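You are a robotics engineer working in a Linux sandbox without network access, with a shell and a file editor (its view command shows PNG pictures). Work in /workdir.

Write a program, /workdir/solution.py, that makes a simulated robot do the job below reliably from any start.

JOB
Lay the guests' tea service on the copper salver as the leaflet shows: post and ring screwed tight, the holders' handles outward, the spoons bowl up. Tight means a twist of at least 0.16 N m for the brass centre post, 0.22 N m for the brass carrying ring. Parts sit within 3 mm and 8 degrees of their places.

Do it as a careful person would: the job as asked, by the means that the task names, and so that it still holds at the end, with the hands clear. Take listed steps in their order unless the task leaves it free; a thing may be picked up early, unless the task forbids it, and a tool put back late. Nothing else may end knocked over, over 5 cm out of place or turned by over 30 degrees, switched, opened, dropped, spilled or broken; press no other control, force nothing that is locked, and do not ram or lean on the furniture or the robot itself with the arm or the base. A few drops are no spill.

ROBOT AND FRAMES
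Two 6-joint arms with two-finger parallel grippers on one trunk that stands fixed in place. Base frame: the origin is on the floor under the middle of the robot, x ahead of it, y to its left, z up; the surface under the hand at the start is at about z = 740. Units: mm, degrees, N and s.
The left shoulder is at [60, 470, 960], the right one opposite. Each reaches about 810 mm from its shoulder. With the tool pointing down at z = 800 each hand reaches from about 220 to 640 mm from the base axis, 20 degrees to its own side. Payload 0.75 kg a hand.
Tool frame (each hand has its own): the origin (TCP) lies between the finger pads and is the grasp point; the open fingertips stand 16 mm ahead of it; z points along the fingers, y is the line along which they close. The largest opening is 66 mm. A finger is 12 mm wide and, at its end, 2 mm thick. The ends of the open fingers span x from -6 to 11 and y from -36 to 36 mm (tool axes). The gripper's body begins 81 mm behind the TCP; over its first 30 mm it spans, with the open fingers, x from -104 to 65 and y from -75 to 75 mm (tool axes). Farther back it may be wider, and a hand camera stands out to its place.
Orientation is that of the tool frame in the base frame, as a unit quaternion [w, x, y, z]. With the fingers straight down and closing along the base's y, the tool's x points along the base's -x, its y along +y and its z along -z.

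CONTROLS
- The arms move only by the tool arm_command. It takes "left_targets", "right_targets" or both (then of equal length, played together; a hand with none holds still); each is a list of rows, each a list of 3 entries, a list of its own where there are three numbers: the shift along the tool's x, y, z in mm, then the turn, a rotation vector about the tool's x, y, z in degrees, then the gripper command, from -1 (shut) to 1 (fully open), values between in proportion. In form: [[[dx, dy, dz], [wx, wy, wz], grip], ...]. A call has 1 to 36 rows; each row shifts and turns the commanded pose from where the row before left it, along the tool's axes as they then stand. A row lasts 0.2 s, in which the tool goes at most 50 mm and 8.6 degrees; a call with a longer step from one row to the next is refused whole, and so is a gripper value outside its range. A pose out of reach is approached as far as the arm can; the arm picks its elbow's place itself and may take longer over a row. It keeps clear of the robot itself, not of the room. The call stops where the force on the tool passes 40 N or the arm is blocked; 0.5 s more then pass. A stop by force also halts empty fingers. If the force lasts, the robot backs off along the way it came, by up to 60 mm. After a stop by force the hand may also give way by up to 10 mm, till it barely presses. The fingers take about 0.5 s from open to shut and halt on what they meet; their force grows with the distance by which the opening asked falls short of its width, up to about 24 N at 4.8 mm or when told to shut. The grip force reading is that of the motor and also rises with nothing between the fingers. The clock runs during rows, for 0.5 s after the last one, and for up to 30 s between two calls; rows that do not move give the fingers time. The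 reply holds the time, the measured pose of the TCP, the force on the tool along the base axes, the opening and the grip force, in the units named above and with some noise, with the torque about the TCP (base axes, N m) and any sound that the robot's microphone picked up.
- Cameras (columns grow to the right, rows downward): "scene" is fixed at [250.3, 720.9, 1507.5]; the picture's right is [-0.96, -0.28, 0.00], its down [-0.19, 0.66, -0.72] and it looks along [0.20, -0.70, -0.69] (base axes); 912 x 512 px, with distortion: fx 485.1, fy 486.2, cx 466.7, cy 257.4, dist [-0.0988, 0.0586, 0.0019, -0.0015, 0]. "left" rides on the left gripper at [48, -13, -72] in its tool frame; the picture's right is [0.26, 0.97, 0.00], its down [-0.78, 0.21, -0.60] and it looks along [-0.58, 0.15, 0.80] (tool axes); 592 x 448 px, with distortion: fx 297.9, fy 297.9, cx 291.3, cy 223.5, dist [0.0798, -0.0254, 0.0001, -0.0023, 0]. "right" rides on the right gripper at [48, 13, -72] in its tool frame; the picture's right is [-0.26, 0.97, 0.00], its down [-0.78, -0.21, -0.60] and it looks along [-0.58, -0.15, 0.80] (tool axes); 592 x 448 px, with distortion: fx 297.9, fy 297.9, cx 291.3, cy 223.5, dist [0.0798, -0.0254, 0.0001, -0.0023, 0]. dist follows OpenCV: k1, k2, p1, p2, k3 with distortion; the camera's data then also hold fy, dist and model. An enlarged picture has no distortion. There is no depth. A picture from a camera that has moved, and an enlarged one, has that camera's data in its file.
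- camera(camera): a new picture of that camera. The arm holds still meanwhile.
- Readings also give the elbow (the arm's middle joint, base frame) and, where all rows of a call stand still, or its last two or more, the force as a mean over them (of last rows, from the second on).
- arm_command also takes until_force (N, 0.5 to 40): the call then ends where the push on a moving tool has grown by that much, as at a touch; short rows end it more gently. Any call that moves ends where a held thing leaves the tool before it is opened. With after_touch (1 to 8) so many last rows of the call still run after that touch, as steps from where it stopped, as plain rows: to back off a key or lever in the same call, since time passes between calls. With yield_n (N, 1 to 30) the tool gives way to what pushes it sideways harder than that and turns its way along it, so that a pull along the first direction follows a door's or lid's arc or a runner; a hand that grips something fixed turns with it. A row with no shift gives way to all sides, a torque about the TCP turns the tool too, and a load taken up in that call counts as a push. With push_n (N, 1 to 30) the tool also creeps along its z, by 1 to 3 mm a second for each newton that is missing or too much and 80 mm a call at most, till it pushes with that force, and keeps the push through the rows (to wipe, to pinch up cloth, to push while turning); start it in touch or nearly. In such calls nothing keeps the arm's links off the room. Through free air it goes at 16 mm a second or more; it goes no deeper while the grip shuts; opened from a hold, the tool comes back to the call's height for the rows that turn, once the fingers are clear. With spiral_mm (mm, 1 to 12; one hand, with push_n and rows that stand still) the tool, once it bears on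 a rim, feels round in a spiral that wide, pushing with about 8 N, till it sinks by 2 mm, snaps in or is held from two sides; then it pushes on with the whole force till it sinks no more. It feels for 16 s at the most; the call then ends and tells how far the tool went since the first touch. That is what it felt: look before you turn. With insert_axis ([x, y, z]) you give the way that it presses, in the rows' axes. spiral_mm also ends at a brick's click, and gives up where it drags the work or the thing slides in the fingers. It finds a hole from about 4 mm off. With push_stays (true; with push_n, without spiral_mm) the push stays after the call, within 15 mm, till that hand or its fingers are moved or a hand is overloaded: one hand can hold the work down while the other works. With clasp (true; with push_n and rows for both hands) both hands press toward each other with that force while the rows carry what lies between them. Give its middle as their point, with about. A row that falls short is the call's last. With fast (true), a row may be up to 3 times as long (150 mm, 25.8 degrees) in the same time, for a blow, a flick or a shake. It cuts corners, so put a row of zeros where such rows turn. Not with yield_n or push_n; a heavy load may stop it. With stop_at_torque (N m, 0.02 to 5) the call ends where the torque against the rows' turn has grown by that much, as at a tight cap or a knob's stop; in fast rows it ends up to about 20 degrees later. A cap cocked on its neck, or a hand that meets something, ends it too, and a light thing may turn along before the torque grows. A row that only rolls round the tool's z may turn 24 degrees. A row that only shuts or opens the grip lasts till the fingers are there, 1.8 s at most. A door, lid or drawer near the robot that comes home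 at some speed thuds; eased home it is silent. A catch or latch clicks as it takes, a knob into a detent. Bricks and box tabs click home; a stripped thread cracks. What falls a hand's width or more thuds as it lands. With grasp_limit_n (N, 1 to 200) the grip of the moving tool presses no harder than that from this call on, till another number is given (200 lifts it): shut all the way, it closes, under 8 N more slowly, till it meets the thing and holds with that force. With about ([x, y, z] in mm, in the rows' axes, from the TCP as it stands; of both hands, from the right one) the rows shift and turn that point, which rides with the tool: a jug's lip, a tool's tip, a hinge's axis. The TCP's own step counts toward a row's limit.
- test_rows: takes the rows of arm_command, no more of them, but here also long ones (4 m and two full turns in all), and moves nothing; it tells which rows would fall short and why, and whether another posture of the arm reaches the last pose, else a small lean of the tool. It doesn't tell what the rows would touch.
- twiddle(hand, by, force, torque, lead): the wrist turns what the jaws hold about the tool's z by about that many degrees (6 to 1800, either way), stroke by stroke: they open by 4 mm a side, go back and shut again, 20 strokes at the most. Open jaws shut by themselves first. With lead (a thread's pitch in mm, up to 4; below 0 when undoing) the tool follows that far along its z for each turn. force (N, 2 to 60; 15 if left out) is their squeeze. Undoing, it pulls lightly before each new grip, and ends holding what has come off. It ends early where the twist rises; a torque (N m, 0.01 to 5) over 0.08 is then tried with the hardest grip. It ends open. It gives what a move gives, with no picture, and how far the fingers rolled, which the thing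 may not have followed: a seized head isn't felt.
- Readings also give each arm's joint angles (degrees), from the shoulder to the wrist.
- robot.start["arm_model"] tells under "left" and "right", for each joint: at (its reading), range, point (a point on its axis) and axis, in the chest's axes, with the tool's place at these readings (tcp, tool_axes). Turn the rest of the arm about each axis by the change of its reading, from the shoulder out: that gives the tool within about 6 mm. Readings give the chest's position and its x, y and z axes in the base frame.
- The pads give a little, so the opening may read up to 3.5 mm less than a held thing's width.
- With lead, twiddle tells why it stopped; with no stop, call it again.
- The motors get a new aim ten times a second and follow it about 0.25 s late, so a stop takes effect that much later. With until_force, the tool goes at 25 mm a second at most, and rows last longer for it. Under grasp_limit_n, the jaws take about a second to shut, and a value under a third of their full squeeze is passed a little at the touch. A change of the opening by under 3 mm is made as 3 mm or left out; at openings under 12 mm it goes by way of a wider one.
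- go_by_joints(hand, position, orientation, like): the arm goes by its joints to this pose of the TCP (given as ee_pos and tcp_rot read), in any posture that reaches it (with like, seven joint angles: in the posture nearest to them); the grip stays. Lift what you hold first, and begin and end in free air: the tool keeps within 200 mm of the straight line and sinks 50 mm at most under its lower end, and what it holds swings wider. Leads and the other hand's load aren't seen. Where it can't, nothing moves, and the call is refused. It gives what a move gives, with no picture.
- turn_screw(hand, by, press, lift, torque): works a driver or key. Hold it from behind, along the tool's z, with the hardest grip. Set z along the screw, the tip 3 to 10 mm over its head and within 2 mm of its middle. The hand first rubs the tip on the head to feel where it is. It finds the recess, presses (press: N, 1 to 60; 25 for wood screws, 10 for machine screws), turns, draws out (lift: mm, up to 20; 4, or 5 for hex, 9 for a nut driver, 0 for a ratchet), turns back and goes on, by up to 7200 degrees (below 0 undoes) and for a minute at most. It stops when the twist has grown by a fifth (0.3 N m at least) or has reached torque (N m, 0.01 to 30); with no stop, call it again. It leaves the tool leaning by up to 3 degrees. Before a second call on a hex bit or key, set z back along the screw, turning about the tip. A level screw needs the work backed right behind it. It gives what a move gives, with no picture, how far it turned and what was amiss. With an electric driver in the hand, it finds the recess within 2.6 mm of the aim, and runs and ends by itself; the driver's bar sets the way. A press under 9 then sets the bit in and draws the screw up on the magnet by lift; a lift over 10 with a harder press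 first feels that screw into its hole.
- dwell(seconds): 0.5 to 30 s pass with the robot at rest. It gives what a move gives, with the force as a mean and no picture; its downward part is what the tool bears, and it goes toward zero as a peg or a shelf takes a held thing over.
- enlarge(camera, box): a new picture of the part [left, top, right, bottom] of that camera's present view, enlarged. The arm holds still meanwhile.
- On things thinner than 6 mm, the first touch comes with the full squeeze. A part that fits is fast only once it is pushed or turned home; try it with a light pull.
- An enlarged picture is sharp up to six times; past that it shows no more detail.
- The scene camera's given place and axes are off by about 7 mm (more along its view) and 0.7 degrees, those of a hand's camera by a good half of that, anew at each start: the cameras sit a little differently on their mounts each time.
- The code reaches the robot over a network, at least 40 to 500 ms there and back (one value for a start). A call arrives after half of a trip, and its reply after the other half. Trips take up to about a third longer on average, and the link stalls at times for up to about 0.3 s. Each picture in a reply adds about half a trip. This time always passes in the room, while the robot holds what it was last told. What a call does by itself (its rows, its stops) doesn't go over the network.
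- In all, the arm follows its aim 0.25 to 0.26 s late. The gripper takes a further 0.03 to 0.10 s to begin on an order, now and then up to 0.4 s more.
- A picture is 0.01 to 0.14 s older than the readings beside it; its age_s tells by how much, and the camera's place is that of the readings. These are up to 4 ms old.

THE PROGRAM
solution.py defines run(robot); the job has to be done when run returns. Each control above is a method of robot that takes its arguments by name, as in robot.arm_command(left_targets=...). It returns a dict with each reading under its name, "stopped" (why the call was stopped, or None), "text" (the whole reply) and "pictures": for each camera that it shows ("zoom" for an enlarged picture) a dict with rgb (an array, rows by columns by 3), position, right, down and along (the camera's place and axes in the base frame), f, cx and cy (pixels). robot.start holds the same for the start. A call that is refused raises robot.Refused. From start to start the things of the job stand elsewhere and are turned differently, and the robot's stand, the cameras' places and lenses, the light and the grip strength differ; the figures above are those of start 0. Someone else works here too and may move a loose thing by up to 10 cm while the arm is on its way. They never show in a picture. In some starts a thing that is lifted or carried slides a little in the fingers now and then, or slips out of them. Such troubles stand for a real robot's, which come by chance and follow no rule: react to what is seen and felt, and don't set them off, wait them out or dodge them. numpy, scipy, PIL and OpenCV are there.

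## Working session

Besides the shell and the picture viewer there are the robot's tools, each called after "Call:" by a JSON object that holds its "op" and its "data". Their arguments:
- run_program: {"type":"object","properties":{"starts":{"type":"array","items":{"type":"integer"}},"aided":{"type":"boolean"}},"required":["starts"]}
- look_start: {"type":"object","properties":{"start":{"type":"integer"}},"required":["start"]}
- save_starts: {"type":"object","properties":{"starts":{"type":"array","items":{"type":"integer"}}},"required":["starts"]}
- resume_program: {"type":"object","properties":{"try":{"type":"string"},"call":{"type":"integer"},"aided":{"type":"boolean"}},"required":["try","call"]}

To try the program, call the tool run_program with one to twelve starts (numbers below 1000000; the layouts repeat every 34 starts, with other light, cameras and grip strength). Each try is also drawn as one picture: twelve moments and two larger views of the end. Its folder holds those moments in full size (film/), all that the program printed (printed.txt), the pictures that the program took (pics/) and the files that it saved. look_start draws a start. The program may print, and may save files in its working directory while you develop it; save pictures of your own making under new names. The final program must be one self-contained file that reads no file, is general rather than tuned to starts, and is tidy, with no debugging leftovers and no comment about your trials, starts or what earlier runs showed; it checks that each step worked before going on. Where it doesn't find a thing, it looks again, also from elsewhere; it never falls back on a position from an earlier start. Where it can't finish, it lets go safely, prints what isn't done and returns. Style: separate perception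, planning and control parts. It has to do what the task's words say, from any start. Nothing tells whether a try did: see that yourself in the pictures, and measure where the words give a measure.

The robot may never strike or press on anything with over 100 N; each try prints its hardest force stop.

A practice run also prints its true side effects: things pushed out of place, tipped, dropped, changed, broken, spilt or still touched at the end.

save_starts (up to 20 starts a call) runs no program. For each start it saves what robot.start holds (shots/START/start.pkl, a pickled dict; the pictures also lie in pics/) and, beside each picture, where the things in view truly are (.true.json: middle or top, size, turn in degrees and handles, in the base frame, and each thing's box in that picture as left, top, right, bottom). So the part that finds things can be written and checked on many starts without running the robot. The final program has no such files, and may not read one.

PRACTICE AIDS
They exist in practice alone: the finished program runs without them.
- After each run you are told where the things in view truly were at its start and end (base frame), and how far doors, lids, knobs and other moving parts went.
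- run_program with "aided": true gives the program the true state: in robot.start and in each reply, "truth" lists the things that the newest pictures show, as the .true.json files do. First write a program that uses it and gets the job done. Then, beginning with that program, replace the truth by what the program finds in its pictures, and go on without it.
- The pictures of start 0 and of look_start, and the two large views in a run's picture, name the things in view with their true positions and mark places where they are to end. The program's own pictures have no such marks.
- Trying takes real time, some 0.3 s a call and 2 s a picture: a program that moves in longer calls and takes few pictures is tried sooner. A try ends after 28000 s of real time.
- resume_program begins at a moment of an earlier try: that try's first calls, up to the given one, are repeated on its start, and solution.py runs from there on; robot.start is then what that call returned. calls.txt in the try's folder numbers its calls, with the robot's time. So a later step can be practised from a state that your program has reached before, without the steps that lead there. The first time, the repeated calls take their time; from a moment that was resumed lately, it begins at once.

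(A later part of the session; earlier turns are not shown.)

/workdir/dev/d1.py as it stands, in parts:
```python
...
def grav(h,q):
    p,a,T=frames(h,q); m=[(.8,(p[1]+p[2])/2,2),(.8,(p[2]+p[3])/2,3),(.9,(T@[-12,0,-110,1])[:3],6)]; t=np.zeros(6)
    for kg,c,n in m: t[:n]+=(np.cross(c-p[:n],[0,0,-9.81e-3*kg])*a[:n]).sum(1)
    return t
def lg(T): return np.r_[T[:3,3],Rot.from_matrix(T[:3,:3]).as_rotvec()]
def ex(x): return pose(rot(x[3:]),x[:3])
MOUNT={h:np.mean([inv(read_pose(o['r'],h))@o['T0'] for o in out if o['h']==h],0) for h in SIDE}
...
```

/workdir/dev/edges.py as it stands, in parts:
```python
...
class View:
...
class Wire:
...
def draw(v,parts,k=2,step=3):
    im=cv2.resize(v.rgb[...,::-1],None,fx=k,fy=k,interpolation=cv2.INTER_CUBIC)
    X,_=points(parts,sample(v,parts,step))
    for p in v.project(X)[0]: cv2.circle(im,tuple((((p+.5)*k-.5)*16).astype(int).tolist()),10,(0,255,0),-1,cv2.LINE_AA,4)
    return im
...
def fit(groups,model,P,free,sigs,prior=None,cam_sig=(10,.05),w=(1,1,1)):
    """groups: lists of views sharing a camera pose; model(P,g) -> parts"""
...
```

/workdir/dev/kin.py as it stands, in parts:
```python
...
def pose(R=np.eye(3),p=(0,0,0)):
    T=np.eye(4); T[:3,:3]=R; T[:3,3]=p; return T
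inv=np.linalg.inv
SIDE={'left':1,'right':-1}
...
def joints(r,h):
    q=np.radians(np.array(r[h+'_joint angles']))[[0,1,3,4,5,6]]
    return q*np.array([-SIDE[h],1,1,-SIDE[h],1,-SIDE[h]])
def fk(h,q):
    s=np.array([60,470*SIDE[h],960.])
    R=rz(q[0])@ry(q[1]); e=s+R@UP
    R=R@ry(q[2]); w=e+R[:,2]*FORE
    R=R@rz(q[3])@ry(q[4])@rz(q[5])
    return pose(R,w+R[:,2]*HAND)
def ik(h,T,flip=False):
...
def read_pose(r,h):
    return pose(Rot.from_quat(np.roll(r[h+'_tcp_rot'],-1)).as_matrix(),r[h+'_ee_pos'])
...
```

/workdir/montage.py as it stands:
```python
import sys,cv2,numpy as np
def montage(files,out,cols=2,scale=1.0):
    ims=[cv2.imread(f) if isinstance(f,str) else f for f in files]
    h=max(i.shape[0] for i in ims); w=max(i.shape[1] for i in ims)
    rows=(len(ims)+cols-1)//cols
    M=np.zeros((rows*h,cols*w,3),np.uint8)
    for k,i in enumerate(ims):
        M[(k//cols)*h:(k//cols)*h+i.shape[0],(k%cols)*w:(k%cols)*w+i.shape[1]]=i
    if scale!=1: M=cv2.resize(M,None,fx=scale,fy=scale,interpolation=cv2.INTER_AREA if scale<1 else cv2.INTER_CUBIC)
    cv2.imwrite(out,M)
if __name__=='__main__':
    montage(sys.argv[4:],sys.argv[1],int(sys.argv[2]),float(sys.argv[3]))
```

View /workdir/v/m.png

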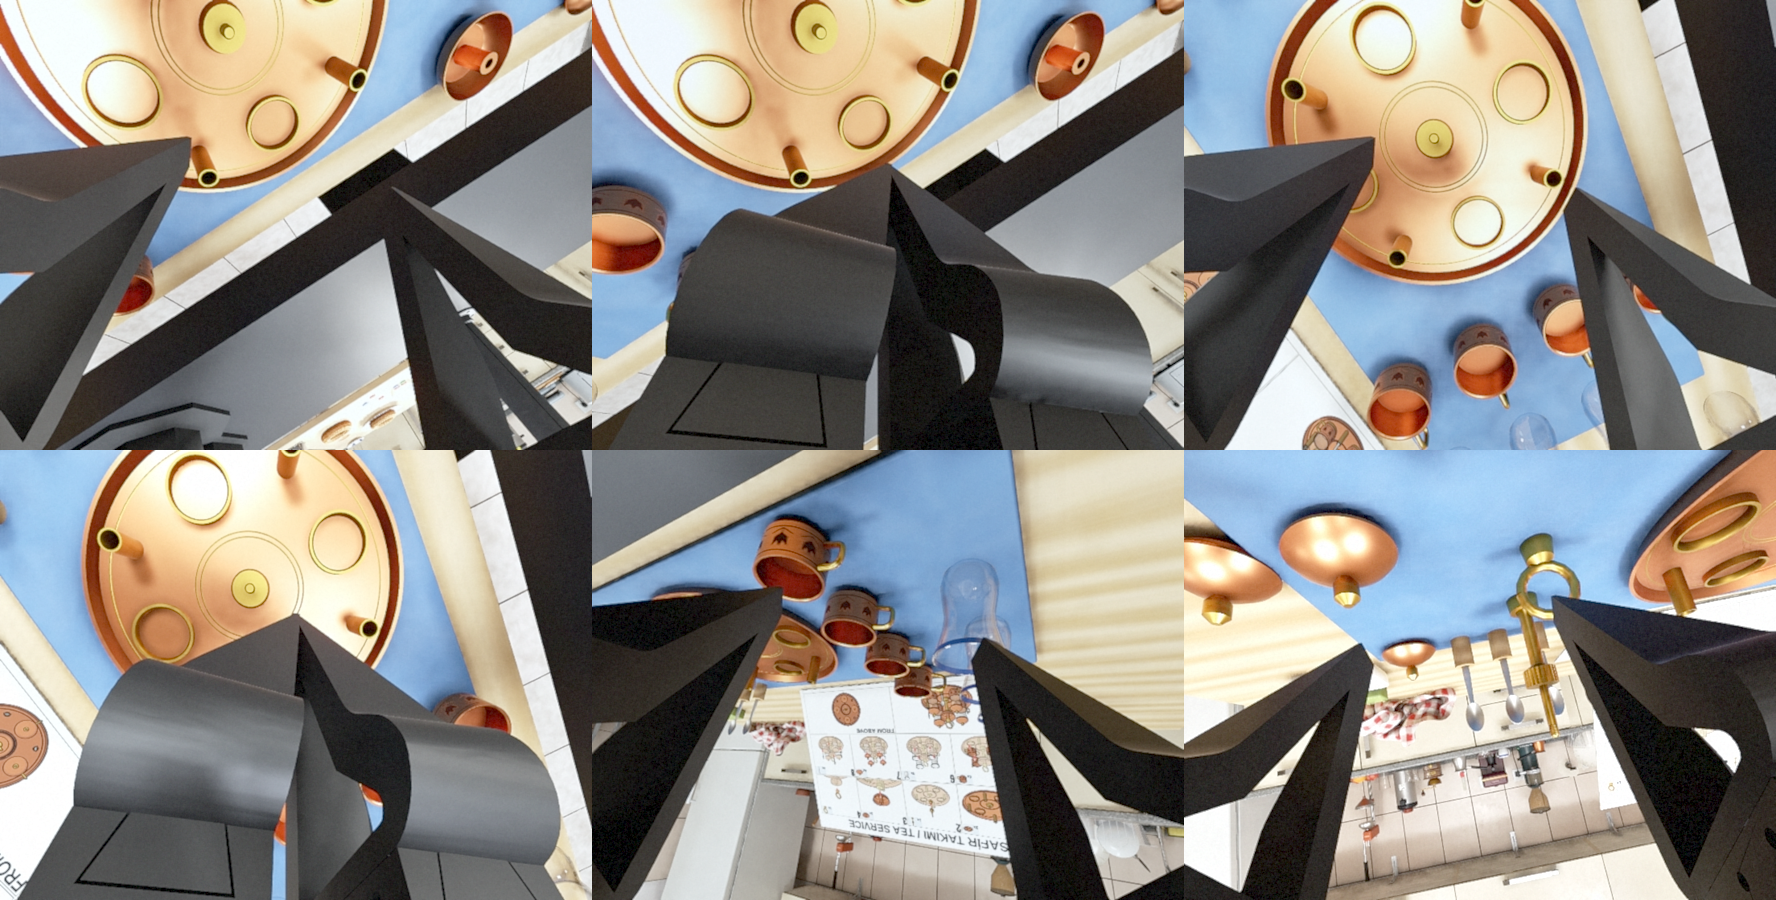

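```bash
cd /workdir/dev; cat > f1.py <<'E'
import pickle,sys,cv2,numpy as np
sys.path.insert(0,'..'); from montage import montage
from d1 import *
np.set_printoptions(suppress=True,linewidth=200,precision=2)
R={}; ims=[]
for s in (2,5,16):
    L=pickle.load(open(f'../runs/005_start{s}/log.pkl','rb'))
    for h in SIDE:
        O=[o for o in out if o['s']==s and o['h']==h]; Q=[ik(h,o['T0']@inv(MOUNT[h])) for o in O]; Gv=[grav(h,q) for q in Q]
        def res(x,raw=False):
            r=np.array([lg(inv(fk(h,q+np.radians(x[:6]+x[12:18]*g)))@o['T']@inv(MOUNT[h]@ex(x[6:12]*[1,1,1,.01745,.01745,.01745])))*[1,1,1,57.3,57.3,57.3] for o,q,g in zip(O,Q,Gv)])
            return r if raw else np.r_[(r*[2,2,2,8,8,8]).ravel(),x/np.r_[2,2,2,4,4,4,4,4,4,.4,.4,.4,[1]*6]]
        x=least_squares(res,np.zeros(18),loss='soft_l1').x
        print(s,h,1.48*np.median(np.abs(res(x,True)),0),x[:6],x[6:12],x[13:17],L[O[0]['i']]['r'][h+'_finger_gap'])
        P=[L[o['i']]['pic'] for o in O]; im=np.percentile([p['rgb'] for p in P],80,axis=0).astype(np.uint8)
        R[s,h]=dict(M=MOUNT[h]@ex(x[6:12]*[1,1,1,.01745,.01745,.01745]),pic={**P[0],'rgb':im},gap=np.mean([L[o['i']]['r'][h+'_finger_gap'] for o in O]))
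        ims.append((255*(im[...,::-1]/255.)**.6).astype(np.uint8))
pickle.dump(R,open('f1.pkl','wb')); print(MOUNT,P[0]['f'],P[0]['cx'],P[0]['cy'])
montage(ims[:2],'../v/m.png',2,2)
E
python3 f1.py
```

```text
2 left [0.8  0.69 0.44 0.08 0.14 0.06] [ 1.36 -0.37  0.43 -3.38 -0.1   3.46] [ 1.05  0.23 -4.7  -0.39  0.09  0.1 ] [ 0.    0.04 -0.12 -0.69] 65.9
2 right [0.3  0.61 0.51 0.12 0.11 0.06] [ 0.66  0.7  -1.91 -1.77 -0.26  4.45] [ 4.7  -1.6  -9.95 -0.56  0.5   0.3 ] [ 0.    0.4  -1.31  0.07] 65.9
5 left [0.64 0.53 0.45 0.08 0.12 0.03] [ 0.62 -0.5   0.13 -1.83 -0.49  2.4 ] [-1.79  3.77  2.2  -0.53  0.03  0.08] [ 0.02  0.13 -0.26 -0.38] 66.0
5 right [0.45 0.71 0.98 0.12 0.21 0.07] [ 1.66  0.05 -2.15 -3.32 -1.05  1.33] [ 2.   -1.98 -2.29 -0.52  0.02 -0.09] [ 0.08  0.53 -0.8  -0.09] 66.0
16 left [0.39 0.66 0.37 0.12 0.16 0.05] [ 1.02 -0.04 -0.08 -1.87  0.39  3.34] [-1.05 -1.51  1.84 -0.16 -0.05  0.01] [-0.01  0.08 -0.38 -0.64] 66.0
16 right [0.32 0.65 0.46 0.1  0.04 0.04] [-0.88  0.29 -0.    2.18  0.59 -2.67] [ 2.35  0.49 -4.81 -0.45  0.13  0.04] [-0.01  0.01 -0.29 -0.65] 66.0
{'left': array([[  0.26,  -0.78,  -0.58,  48.35],
       [  0.97,   0.21,   0.15, -12.82],
       [  0.  ,  -0.6 ,   0.8 , -72.07],
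       [  0.  ,   0.  ,   0.  ,   1.  ]]), 'right': array([[ -0.25,  -0.78,  -0.58,  48.37],
       [  0.97,  -0.2 ,  -0.15,  12.88],
       [ -0.  ,  -0.6 ,   0.8 , -72.59],
       [  0.  ,   0.  ,   0.  ,   1.  ]])} 310.0 289.8 224.6
```

View /workdir/v/m.png

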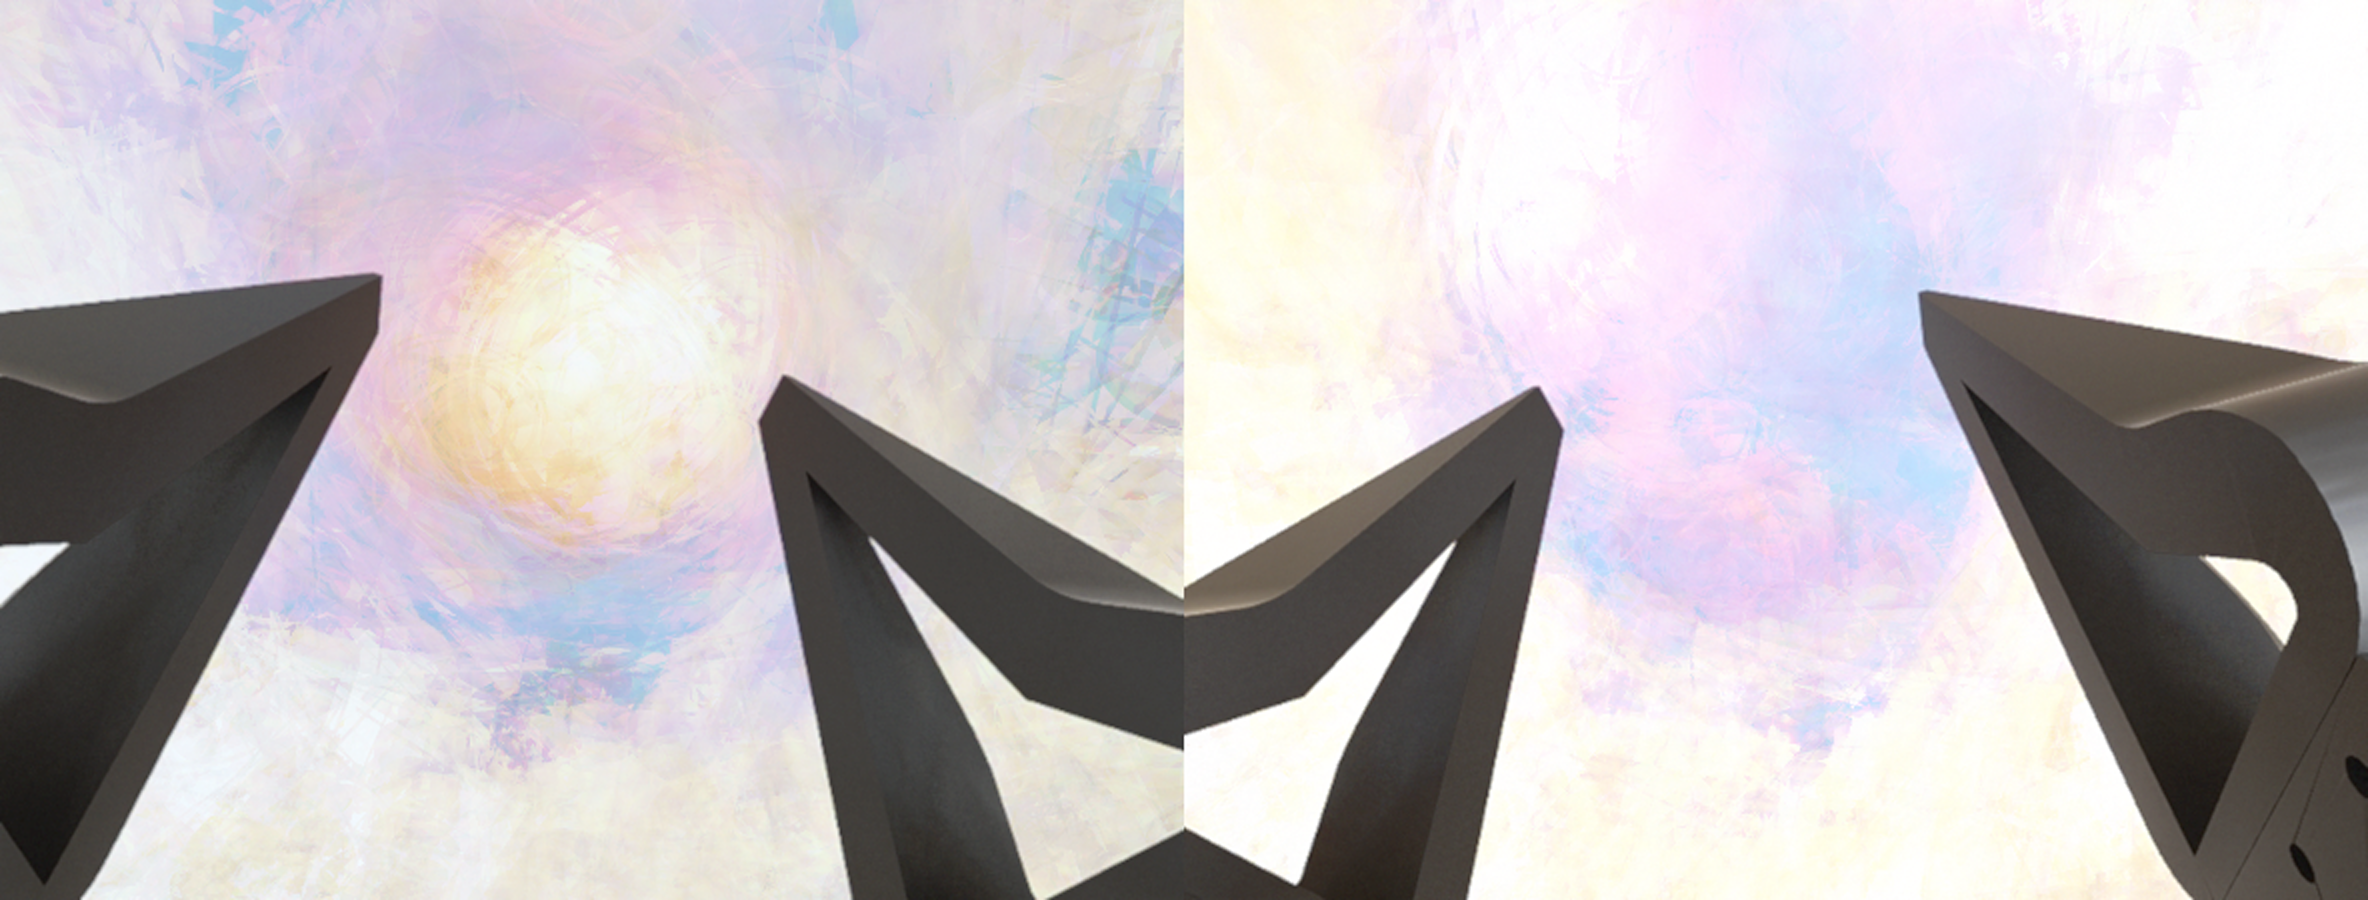

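```bash
cd /workdir/dev; cat > f2.py <<'E'
import pickle,sys,cv2,numpy as np
sys.path.insert(0,'..'); from montage import montage
from edges import *
from d1 import MOUNT,lg
np.set_printoptions(suppress=True,linewidth=200,precision=2)
R=pickle.load(open('f1.pkl','rb')); G=[]; gaps=[]
for k,r in R.items():
    v=View(r['pic']); v.hidden[:]=0; v.T=r['M'].copy(); v.T0=v.T.copy(); G.append([v]); gaps.append(r['gap'])
P=dict(xa=8.,xb=-2.,t=2.,x3=15.,y3=17.,x2=-25.,y2=3.,y0=0.,zb=16.)
def model(P,i):
    g=gaps[i]/2
    return [Wire(np.array([[P['x3'],P['y3'],-20],[P['xa'],P['t'],16],[P['xa'],P['y0'],16],[P['xb'],P['y0'],P['zb']],[P['x2'],P['y2'],-40]])*[1,s,1]+[0,s*g,0]) for s in(1,-1)]
import edges
s0=edges.sample
edges.sample=lambda v,p,st=3:s0(v,p,3)
P,a,n=fit(G,model,P,['xa','xb','t','x3','y3','x2','y2','y0','zb'],[15,12,10,8,6,5,4,3,3,2,2,1.5,1,1,1,1,1],prior={k:3. for k in P},cam_sig=(1.,.003))
print({k:round(v,2) for k,v in P.items()},a,n)
for k,g in zip(R,G): print(k,lg(inv(g[0].T0)@g[0].T)*[1,1,1,57.3,57.3,57.3],g[0].T[:3,3],lg(inv(MOUNT[k[1]])@g[0].T)[3:]*57.3)
montage([draw(g[0],model(P,i),1,6) for i,g in enumerate(G)],'../v/m.png',3)
E
python3 f2.py
```

```text
{'xa': np.float64(8.46), 'xb': np.float64(-1.54), 't': np.float64(2.28), 'x3': np.float64(16.0), 'y3': np.float64(17.33), 'x2': np.float64(-20.9), 'y2': np.float64(5.82), 'y0': np.float64(0.57), 'zb': np.float64(15.96)} 1.0 1420
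(2, 'left') [-1.27 -0.15  0.27  0.03  0.1  -0.14] [ 50.8  -13.68 -75.67] [-0.35  0.19 -0.04]
(2, 'right') [-0.44 -0.22  0.89  0.06  0.02  0.03] [ 53.91  18.76 -78.79] [-0.5   0.52  0.33]
(5, 'left') [-0.4   0.47 -0.89 -0.08 -0.03  0.05] [ 43.76 -13.86 -73.55] [-0.61 -0.    0.13]
(5, 'right') [-1.13  0.37 -0.36 -0.02 -0.07  0.15] [ 50.93  14.45 -73.77] [-0.55 -0.05  0.06]
(16, 'left') [-1.31  0.34 -0.87  0.01 -0.01  0.02] [ 48.1 -15.2 -70.6] [-0.15 -0.07  0.03]
(16, 'right') [ 0.24 -0.55  1.03  0.03  0.08 -0.02] [ 49.92  15.97 -75.59] [-0.42  0.2   0.02]
```

View /workdir/v/m.png

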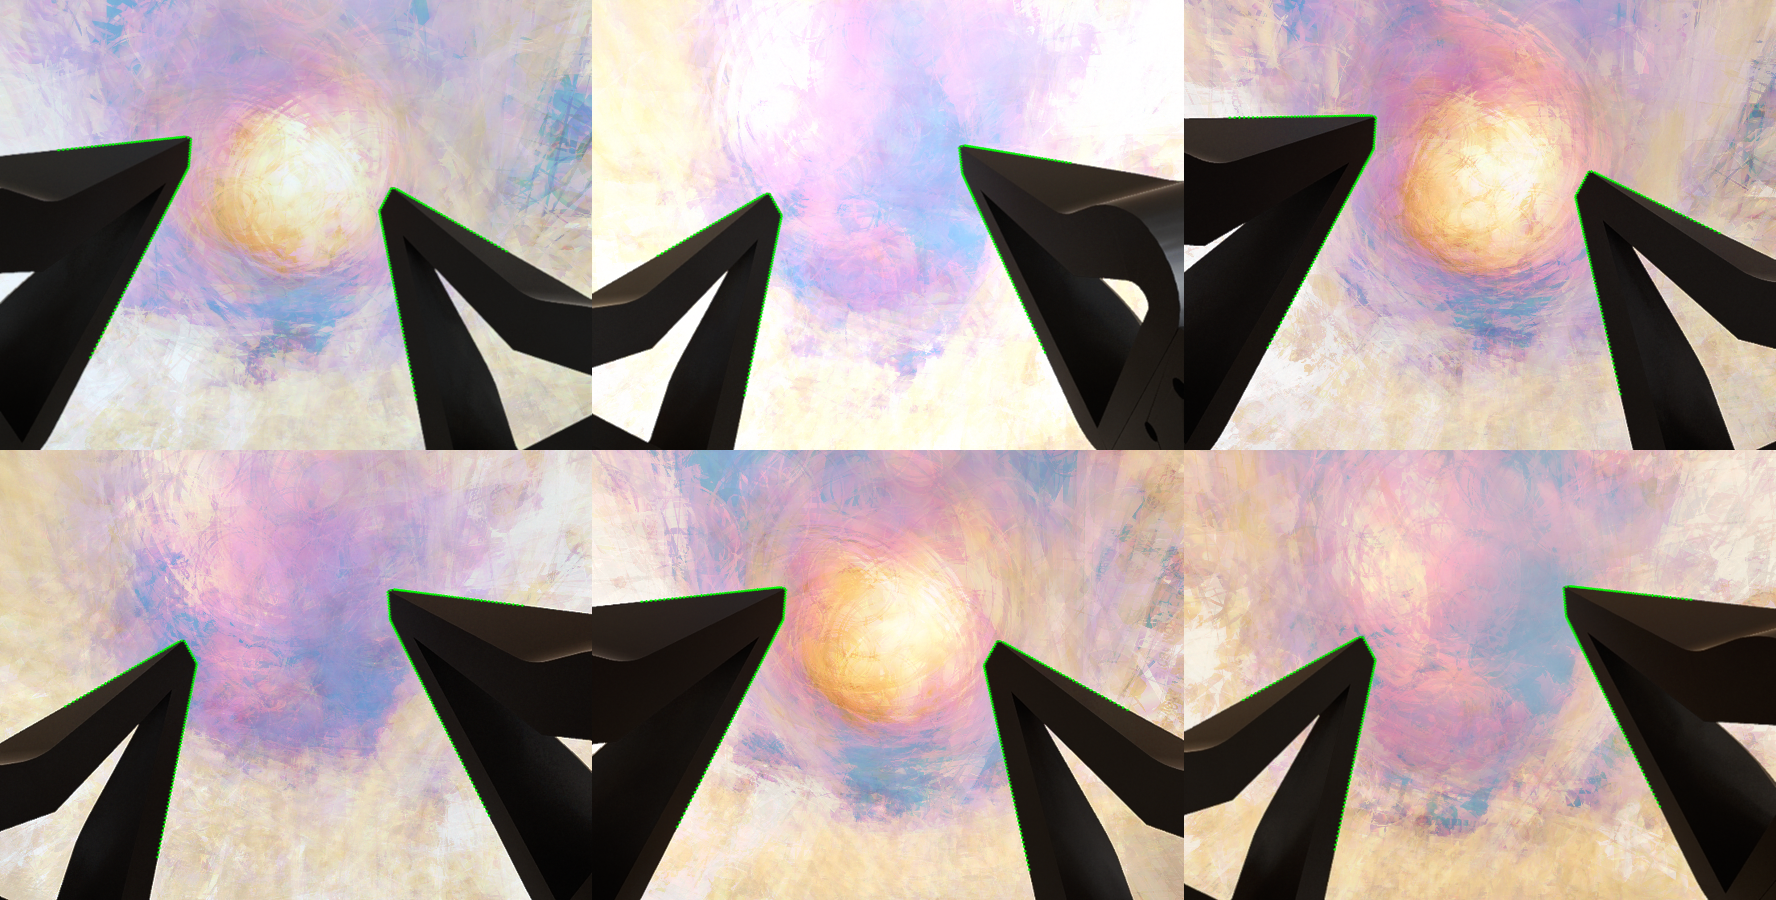

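```bash
cd /workdir
python3 - <<'E'
import pickle,numpy as np,glob
np.set_printoptions(suppress=True,linewidth=250,precision=2)
D=pickle.load(open(glob.glob('runs/00[67]_start2/D.pkl')[-1],'rb'))
for j in range(6):
    E=[d for d in D if d[0]==j]
    print(j,'cmd',np.array([d[1][j] for d in E])); print('  q  ',np.array([d[2][j] for d in E]))
E
sed -n 12,45p runs/007_start2/out.txt | cut -c1-175
```

```text
0 cmd [3.  2.9 2.8 2.7 2.6 2.5 2.4 2.3 2.2 2.1 2.  1.9 1.8 1.9 2.  2.1 2.2 2.3 2.4 2.5 2.6 2.7 2.8]
  q   [3.02 2.98 2.98 2.94 2.83 2.67 2.58 2.54 2.46 2.34 2.25 2.21 2.03 2.03 2.02 2.04 2.04 2.12 2.29 2.34 2.49 2.53 2.69]
1 cmd [ 3.    2.75  2.5   2.25  2.    1.75  1.5   1.25  1.    0.75  0.5   0.25 -0.    0.25  0.5   0.75  1.    1.25  1.5   1.75  2.    2.25  2.5 ]
  q   [3.2  3.26 3.23 3.23 3.26 3.21 3.19 3.17 3.05 2.7  2.57 1.96 1.81 1.72 1.67 1.65 1.61 1.64 1.85 1.88 2.09 2.42 2.65]
2 cmd [3.   2.75 2.5  2.25 2.   1.75 1.5  1.25 1.   0.75 0.5  0.25 0.   0.25 0.5  0.75 1.   1.25 1.5  1.75 2.   2.25 2.5 ]
  q   [2.97 3.11 3.05 2.92 2.78 2.61 2.44 2.   1.93 1.36 1.09 0.89 0.72 0.7  0.67 1.12 1.11 1.16 1.25 2.   2.12 2.13 2.41]
3 cmd [3.  2.8 2.6 2.4 2.2 2.  1.8 1.6 1.4 1.2 1.  0.8 0.6 0.8 1.  1.2 1.4 1.6 1.8 2.  2.2 2.4 2.6]
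  q   [2.59 3.01 2.62 2.62 2.62 2.06 2.06 1.78 1.78 1.43 1.43 0.85 0.85 0.77 0.77 0.77 1.34 1.39 1.39 1.75 2.09 2.22 2.22]
4 cmd [3.  2.8 2.6 2.4 2.2 2.  1.8 1.6 1.4 1.2 1.  0.8 0.6 0.8 1.  1.2 1.4 1.6 1.8 2.  2.2 2.4 2.6]
  q   [2.81 2.74 3.13 2.99 2.28 2.3  2.3  2.21 1.63 1.53 1.54 1.25 1.02 1.02 1.04 1.03 1.51 1.51 1.86 1.88 2.23 2.21 2.36]
5 cmd [3.  2.8 2.6 2.4 2.2 2.  1.8 1.6 1.4 1.2 1.  0.8 0.6 0.8 1.  1.2 1.4 1.6 1.8 2.  2.2 2.4 2.6]
  q   [2.65 2.75 2.76 2.22 2.22 2.05 2.1  1.67 1.67 1.18 1.18 0.55 0.6  0.6  0.75 0.78 1.08 1.08 1.46 1.84 1.84 2.03 2.34]
anchor 139.8 [414.8, -132.4, 893.4] err [-5.2 -2.4 -6.6] dq [ 0.14  0.31  0.82  0.1   0.26 -0.1 ] F [-5.4, -3.6, -0.4] [-0.08, 0.1, 0.0] gap 65.9 0.1 
 141.4 [416.8, -132.5, 893.1] err [-3.2 -2.5 -6.9] dq [ 0.04  0.41  0.72  0.1   0.06 -0.1 ] F [-3.7, -2.7, 0.1] [0.05, -0.1, -0.04] gap 0.0 26.2 
 142.6 [429.5, -150.2, 787.7] err [-0.5 -0.2 -2.3] dq [-0.06  0.51 -0.55  0.2   0.74 -0.3 ] F [-1.4, 0.4, 0.7] [-0.08, 0.11, 0.0] gap 0.0 26.3 
787.0 143.3 [428.8, -150.9, 783.5] err [-1.2 -0.9 -3.5] dq [-0.06  0.59 -0.41  0.2   0.62 -0.3 ] F [-0.6, 0.7, 2.3] [-0.11, 0.13, 0.01] gap 0.0 26.0 
784.0 144.1 [428.9, -150.7, 781.2] err [-1.1 -0.7 -2.8] dq [-0.06  0.46 -0.36  0.2   0.49 -0.3 ] F [-0.1, 1.2, 2.3] [-0.12, 0.12, 0.03] gap 0.0 25.5 
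781.0 144.9 [429.0, -150.9, 778.0] err [-1.  -0.9 -3. ] dq [-0.06  0.43 -0.3   0.2   0.57 -0.3 ] F [0.2, 1.5, 2.0] [-0.1, 0.11, -0.01] gap 0.0 26.2 
778.0 145.7 [429.0, -150.6, 775.2] err [-1.  -0.6 -2.8] dq [-0.06  0.5  -0.34  0.2   0.44 -0.3 ] F [0.3, 0.3, 2.2] [-0.11, 0.12, -0.01] gap 0.0 26.1 
775.0 146.4 [428.9, -150.8, 772.4] err [-1.1 -0.8 -2.6] dq [-0.06  0.47 -0.27  0.2   0.5  -0.3 ] F [0.5, 1.0, 1.7] [-0.12, 0.14, 0.02] gap 0.0 26.1 
772.0 147.2 [428.6, -151.3, 769.4] err [-1.4 -1.3 -2.6] dq [-0.06  0.33 -0.1   0.2   0.47 -0.3 ] F [-0.2, -0.5, 4.6] [-0.11, 0.12, 0.0] gap 0.0 26.2 
769.0 148.0 [428.7, -151.3, 769.3] err [-1.3 -1.3  0.3] dq [-0.06 -0.01 -0.12  0.2   0.73 -0.3 ] F [-1.3, -2.2, 9.9] [-0.12, 0.14, -0.04] gap 0.0 26.0 
766.0 148.7 [428.7, -151.2, 769.3] err [-1.3 -1.2  3.3] dq [-0.06 -0.36 -0.13  0.2   1.09 -0.3 ] F [-4.2, -3.2, 16.2] [-0.16, 0.2, 0.05] gap 0.0 26.0 
763.0 149.5 [428.8, -151.2, 769.2] err [-1.2 -1.2  6.2] dq [-0.06 -0.71 -0.14  0.2   1.34 -0.3 ] F [-5.6, -5.7, 21.2] [-0.18, 0.24, -0.01] gap 0.0 25.5 
760.0 150.3 [428.9, -151.2, 769.1] err [-1.1 -1.2  9.1] dq [-0.06 -1.06 -0.04  0.2   1.7  -0.3 ] F [-7.6, -8.1, 25.3] [-0.19, 0.27, 0.03] gap 0.0 25.5 
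757.0 151.0 [429.0, -151.1, 769.1] err [-1.  -1.1 12.1] dq [-0.06 -1.41 -0.04  0.2   1.95 -0.3 ] F [-11.0, -10.3, 30.6] [-0.22, 0.31, -0.01] gap 0.0 26.0 
754.0 151.8 [429.1, -151.1, 769.0] err [-0.9 -1.1 15. ] dq [-0.06 -1.76 -0.03  0.2   2.29 -0.3 ] F [-13.2, -11.8, 34.8] [-0.28, 0.36, 0.03] gap 0.0 26.1 
STOP stopped in row 1 (right hand): the force on the tool passed its limit at 42 N (the readings are from after the stop); the commanded pose is now the measured one
751.0 152.6 [432.0, -154.4, 769.4] err [ 2.  -4.4 18.4] dq [-0.56 -2.12 -0.01  0.1   2.74 -0.6 ] F [-3.3, -2.5, -0.7] [0.12, -0.16, -0.03] gap 10.0 0.0 stopped in row 1 (right
748.0 153.4 [429.0, -151.9, 769.6] err [-1.  -1.9 21.6] dq [-0.16 -2.49 -0.09  0.2   3.18 -0.6 ] F [-2.2, -1.5, 1.7] [-0.12, 0.1, 0.0] gap 0.0 0.0 
745.0 154.1 [429.2, -151.7, 769.3] err [-0.8 -1.7 24.3] dq [-0.16 -2.85 -0.06  0.2   3.41 -0.6 ] F [-6.0, -5.1, 6.3] [-0.1, 0.05, 0.0] gap 0.0 0.1 
742.0 154.9 [429.4, -151.6, 769.2] err [-0.6 -1.6 27.2] dq [-0.16 -3.22 -0.03  0.2   3.75 -0.6 ] F [-7.6, -7.6, 12.4] [-0.12, 0.12, 0.02] gap 0.0 0.1 
up 155.9 [426.3, -154.5, 806.6] err [-3.7 -4.5  6.6] dq [-0.16 -0.44 -0.52  0.1   2.96 -0.5 ] F [0.0, 0.2, -3.2] [0.02, -0.15, 0.04] gap 0.0 0.1 
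STOP stopped in row 12 (right hand): the force on the tool changed by as much as was asked; the commanded pose now lies on the row's line, as far along as the tool got
guard 159.1 [431.7, -149.4, 769.6] err [ 1.7  0.6 29.6] dq [-0.16 -3.36 -0.11  0.2   3.27 -0.5 ] F [-1.9, -1.4, 0.1] [0.05, -0.11, 0.0] gap 0.0 0.1 stopped in row 12 (right ha
time_s: 159.1
left_ee_pos: [429.8, 109.9, 928.7]
left_tcp_rot: [0.115, 0.372, 0.92, -0.039]
left_wrist_force: [1.7, -1.4, -0.6]
left_torque: [0.12, 0.06, 0.01]
left_finger_gap: 65.9
left_grasp_force: 0.0
left_joint angles: [44.6, 24.9, 0.0, 81.3, -1.0, 59.9, 0.9]
left_elbow: [189.0, 342.9, 1206.9]
r
still 160.1 [431.6, -149.5, 769.7] err [-0.1 -0.1  0.1] dq [ 0.02  0.07 -0.05 -0.1   0.21 -0.04] F [-1.1, -1.7, 0.2] [0.03, -0.13, -0.01] gap 0.0 0.0 
```

```bash
cd /workdir/dev; python3 - <<'E'
from d1 import *
np.set_printoptions(suppress=True,linewidth=200,precision=3)
D=np.array([lg(inv(read_pose(o['r'],o['h'])@MOUNT[o['h']])@o['T0'])*[1,1,1,57.3,57.3,57.3] for o in out])
print(np.percentile(np.abs(D),[50,90,100],axis=0))
D=np.array([lg(inv(read_pose(o['r'],o['h']))@fk(o['h'],joints(o['r'],o['h'])))*[1,1,1,57.3,57.3,57.3] for o in out])
print(D.mean(0),D.std(0))
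L=pickle.load(open('../runs/005_start2/log.pkl','rb')); print({k:v for k,v in L[20]['pic'].items() if k!='rgb'}, L[20]['r']['left_tcp_rot'])
for s in (0,1,2,3,4):
    st=pickle.load(open(f'../shots/{s}/start.pkl','rb'))
    for h in SIDE:
        p=st['pictures'][h]; T=inv(read_pose(st,h))@pose(np.c_[p['right'],p['down'],p['along']],p['position']); print(s,h,T[:3].ravel(),np.degrees(joints(st,h)).round(),st[h+'_ee_pos'])
E
cd ..; python3 montage.py v/m.png 2 1 runs/003_start2/pics/007_zoom.png runs/003_start2/pics/008_zoom.png
```

```text
[[0.267 0.198 0.185 0.065 0.06  0.056]
 [0.64  0.535 0.568 0.145 0.138 0.183]
 [1.079 1.201 1.376 0.281 0.31  0.38 ]]
[ 0.067  0.004 -0.028 -0.004  0.043 -0.005] [0.268 0.259 0.294 0.064 0.062 0.074]
{'position': array([ 209.6,  143.9, 1016.3]), 'right': array([-0.141,  0.99 , -0.024]), 'down': array([0.787, 0.126, 0.604]), 'along': array([ 0.6  ,  0.066, -0.797]), 'f': 310.0, 'cx': 289.8, 'cy': 224.6, 'age_s': 0.032} [0.007, 0.059, 0.998, -0.01]
0 left [  0.256  -0.776  -0.577  48.197   0.967   0.205   0.154 -12.835  -0.001  -0.597   0.802 -71.929] [-63.  36.  39.  -0. 106. -63.] [287.8, 14.3, 1047.3]
0 right [ -0.257  -0.776  -0.576  48.503   0.966  -0.207  -0.152  12.859  -0.001  -0.595   0.803 -72.697] [ 26. -12.  97.   0.  95.  26.] [324.8, -341.3, 1090.3]
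1 left [  0.256  -0.776  -0.576  48.167   0.967   0.206   0.151 -13.127   0.001  -0.596   0.803 -71.883] [-56.  35.  58.  -0.  88. -56.] [349.3, 42.3, 959.7]
1 right [ -0.256  -0.777  -0.576  48.428   0.967  -0.204  -0.154  13.109   0.002  -0.596   0.803 -72.572] [19.  1. 96.  0. 83. 19.] [400.1, -354.2, 1021.5]
2 left [  0.257  -0.776  -0.576  47.901   0.966   0.208   0.151 -12.529   0.003  -0.596   0.803 -72.226] [-63.  34.  44.  -0. 103. -63.] [287.3, 19.1, 1041.9]
2 right [ -0.256  -0.775  -0.578  48.421   0.967  -0.205  -0.153  13.101  -0.     -0.598   0.802 -72.576] [14.  0. 90.  0. 91. 14.] [408.2, -382.9, 1059.1]
3 left [  0.255  -0.775  -0.577  48.315   0.967   0.205   0.152 -12.724   0.001  -0.597   0.802 -72.082] [-53.  20.  68.  -0.  93. -53.] [336.2, 105.8, 1030.5]
3 right [ -0.257  -0.776  -0.576  48.476   0.966  -0.205  -0.154  13.063   0.001  -0.596   0.803 -72.752] [52. 18. 78.  0. 85. 52.] [331.8, -118.4, 997.6]
4 left [  0.257  -0.775  -0.578  48.259   0.966   0.204   0.155 -13.213  -0.002  -0.598   0.801 -72.038] [-42.  12.  82.  -0.  87. -42.] [370.8, 190.9, 1020.6]
4 right [ -0.256  -0.776  -0.577  48.228   0.967  -0.205  -0.152  13.21   -0.     -0.596   0.803 -72.624] [51. 12. 82.  0. 87. 51.] [321.3, -146.4, 1021.4]
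```

View /workdir/v/m.png

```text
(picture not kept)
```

```bash
cd /workdir; python3 - <<'E'
import cv2,numpy as np
im=cv2.imread('runs/003_start2/pics/007_zoom.png')
src=np.float32([[500,121],[544,265],[417,328],[375,185]]); dst=np.float32([[400,40],[760,400],[400,760],[40,400]])
cv2.imwrite('v/m.png',cv2.warpPerspective(im,cv2.getPerspectiveTransform(src,dst),(800,800),flags=cv2.INTER_CUBIC))
E
```

```text
(no output)
```

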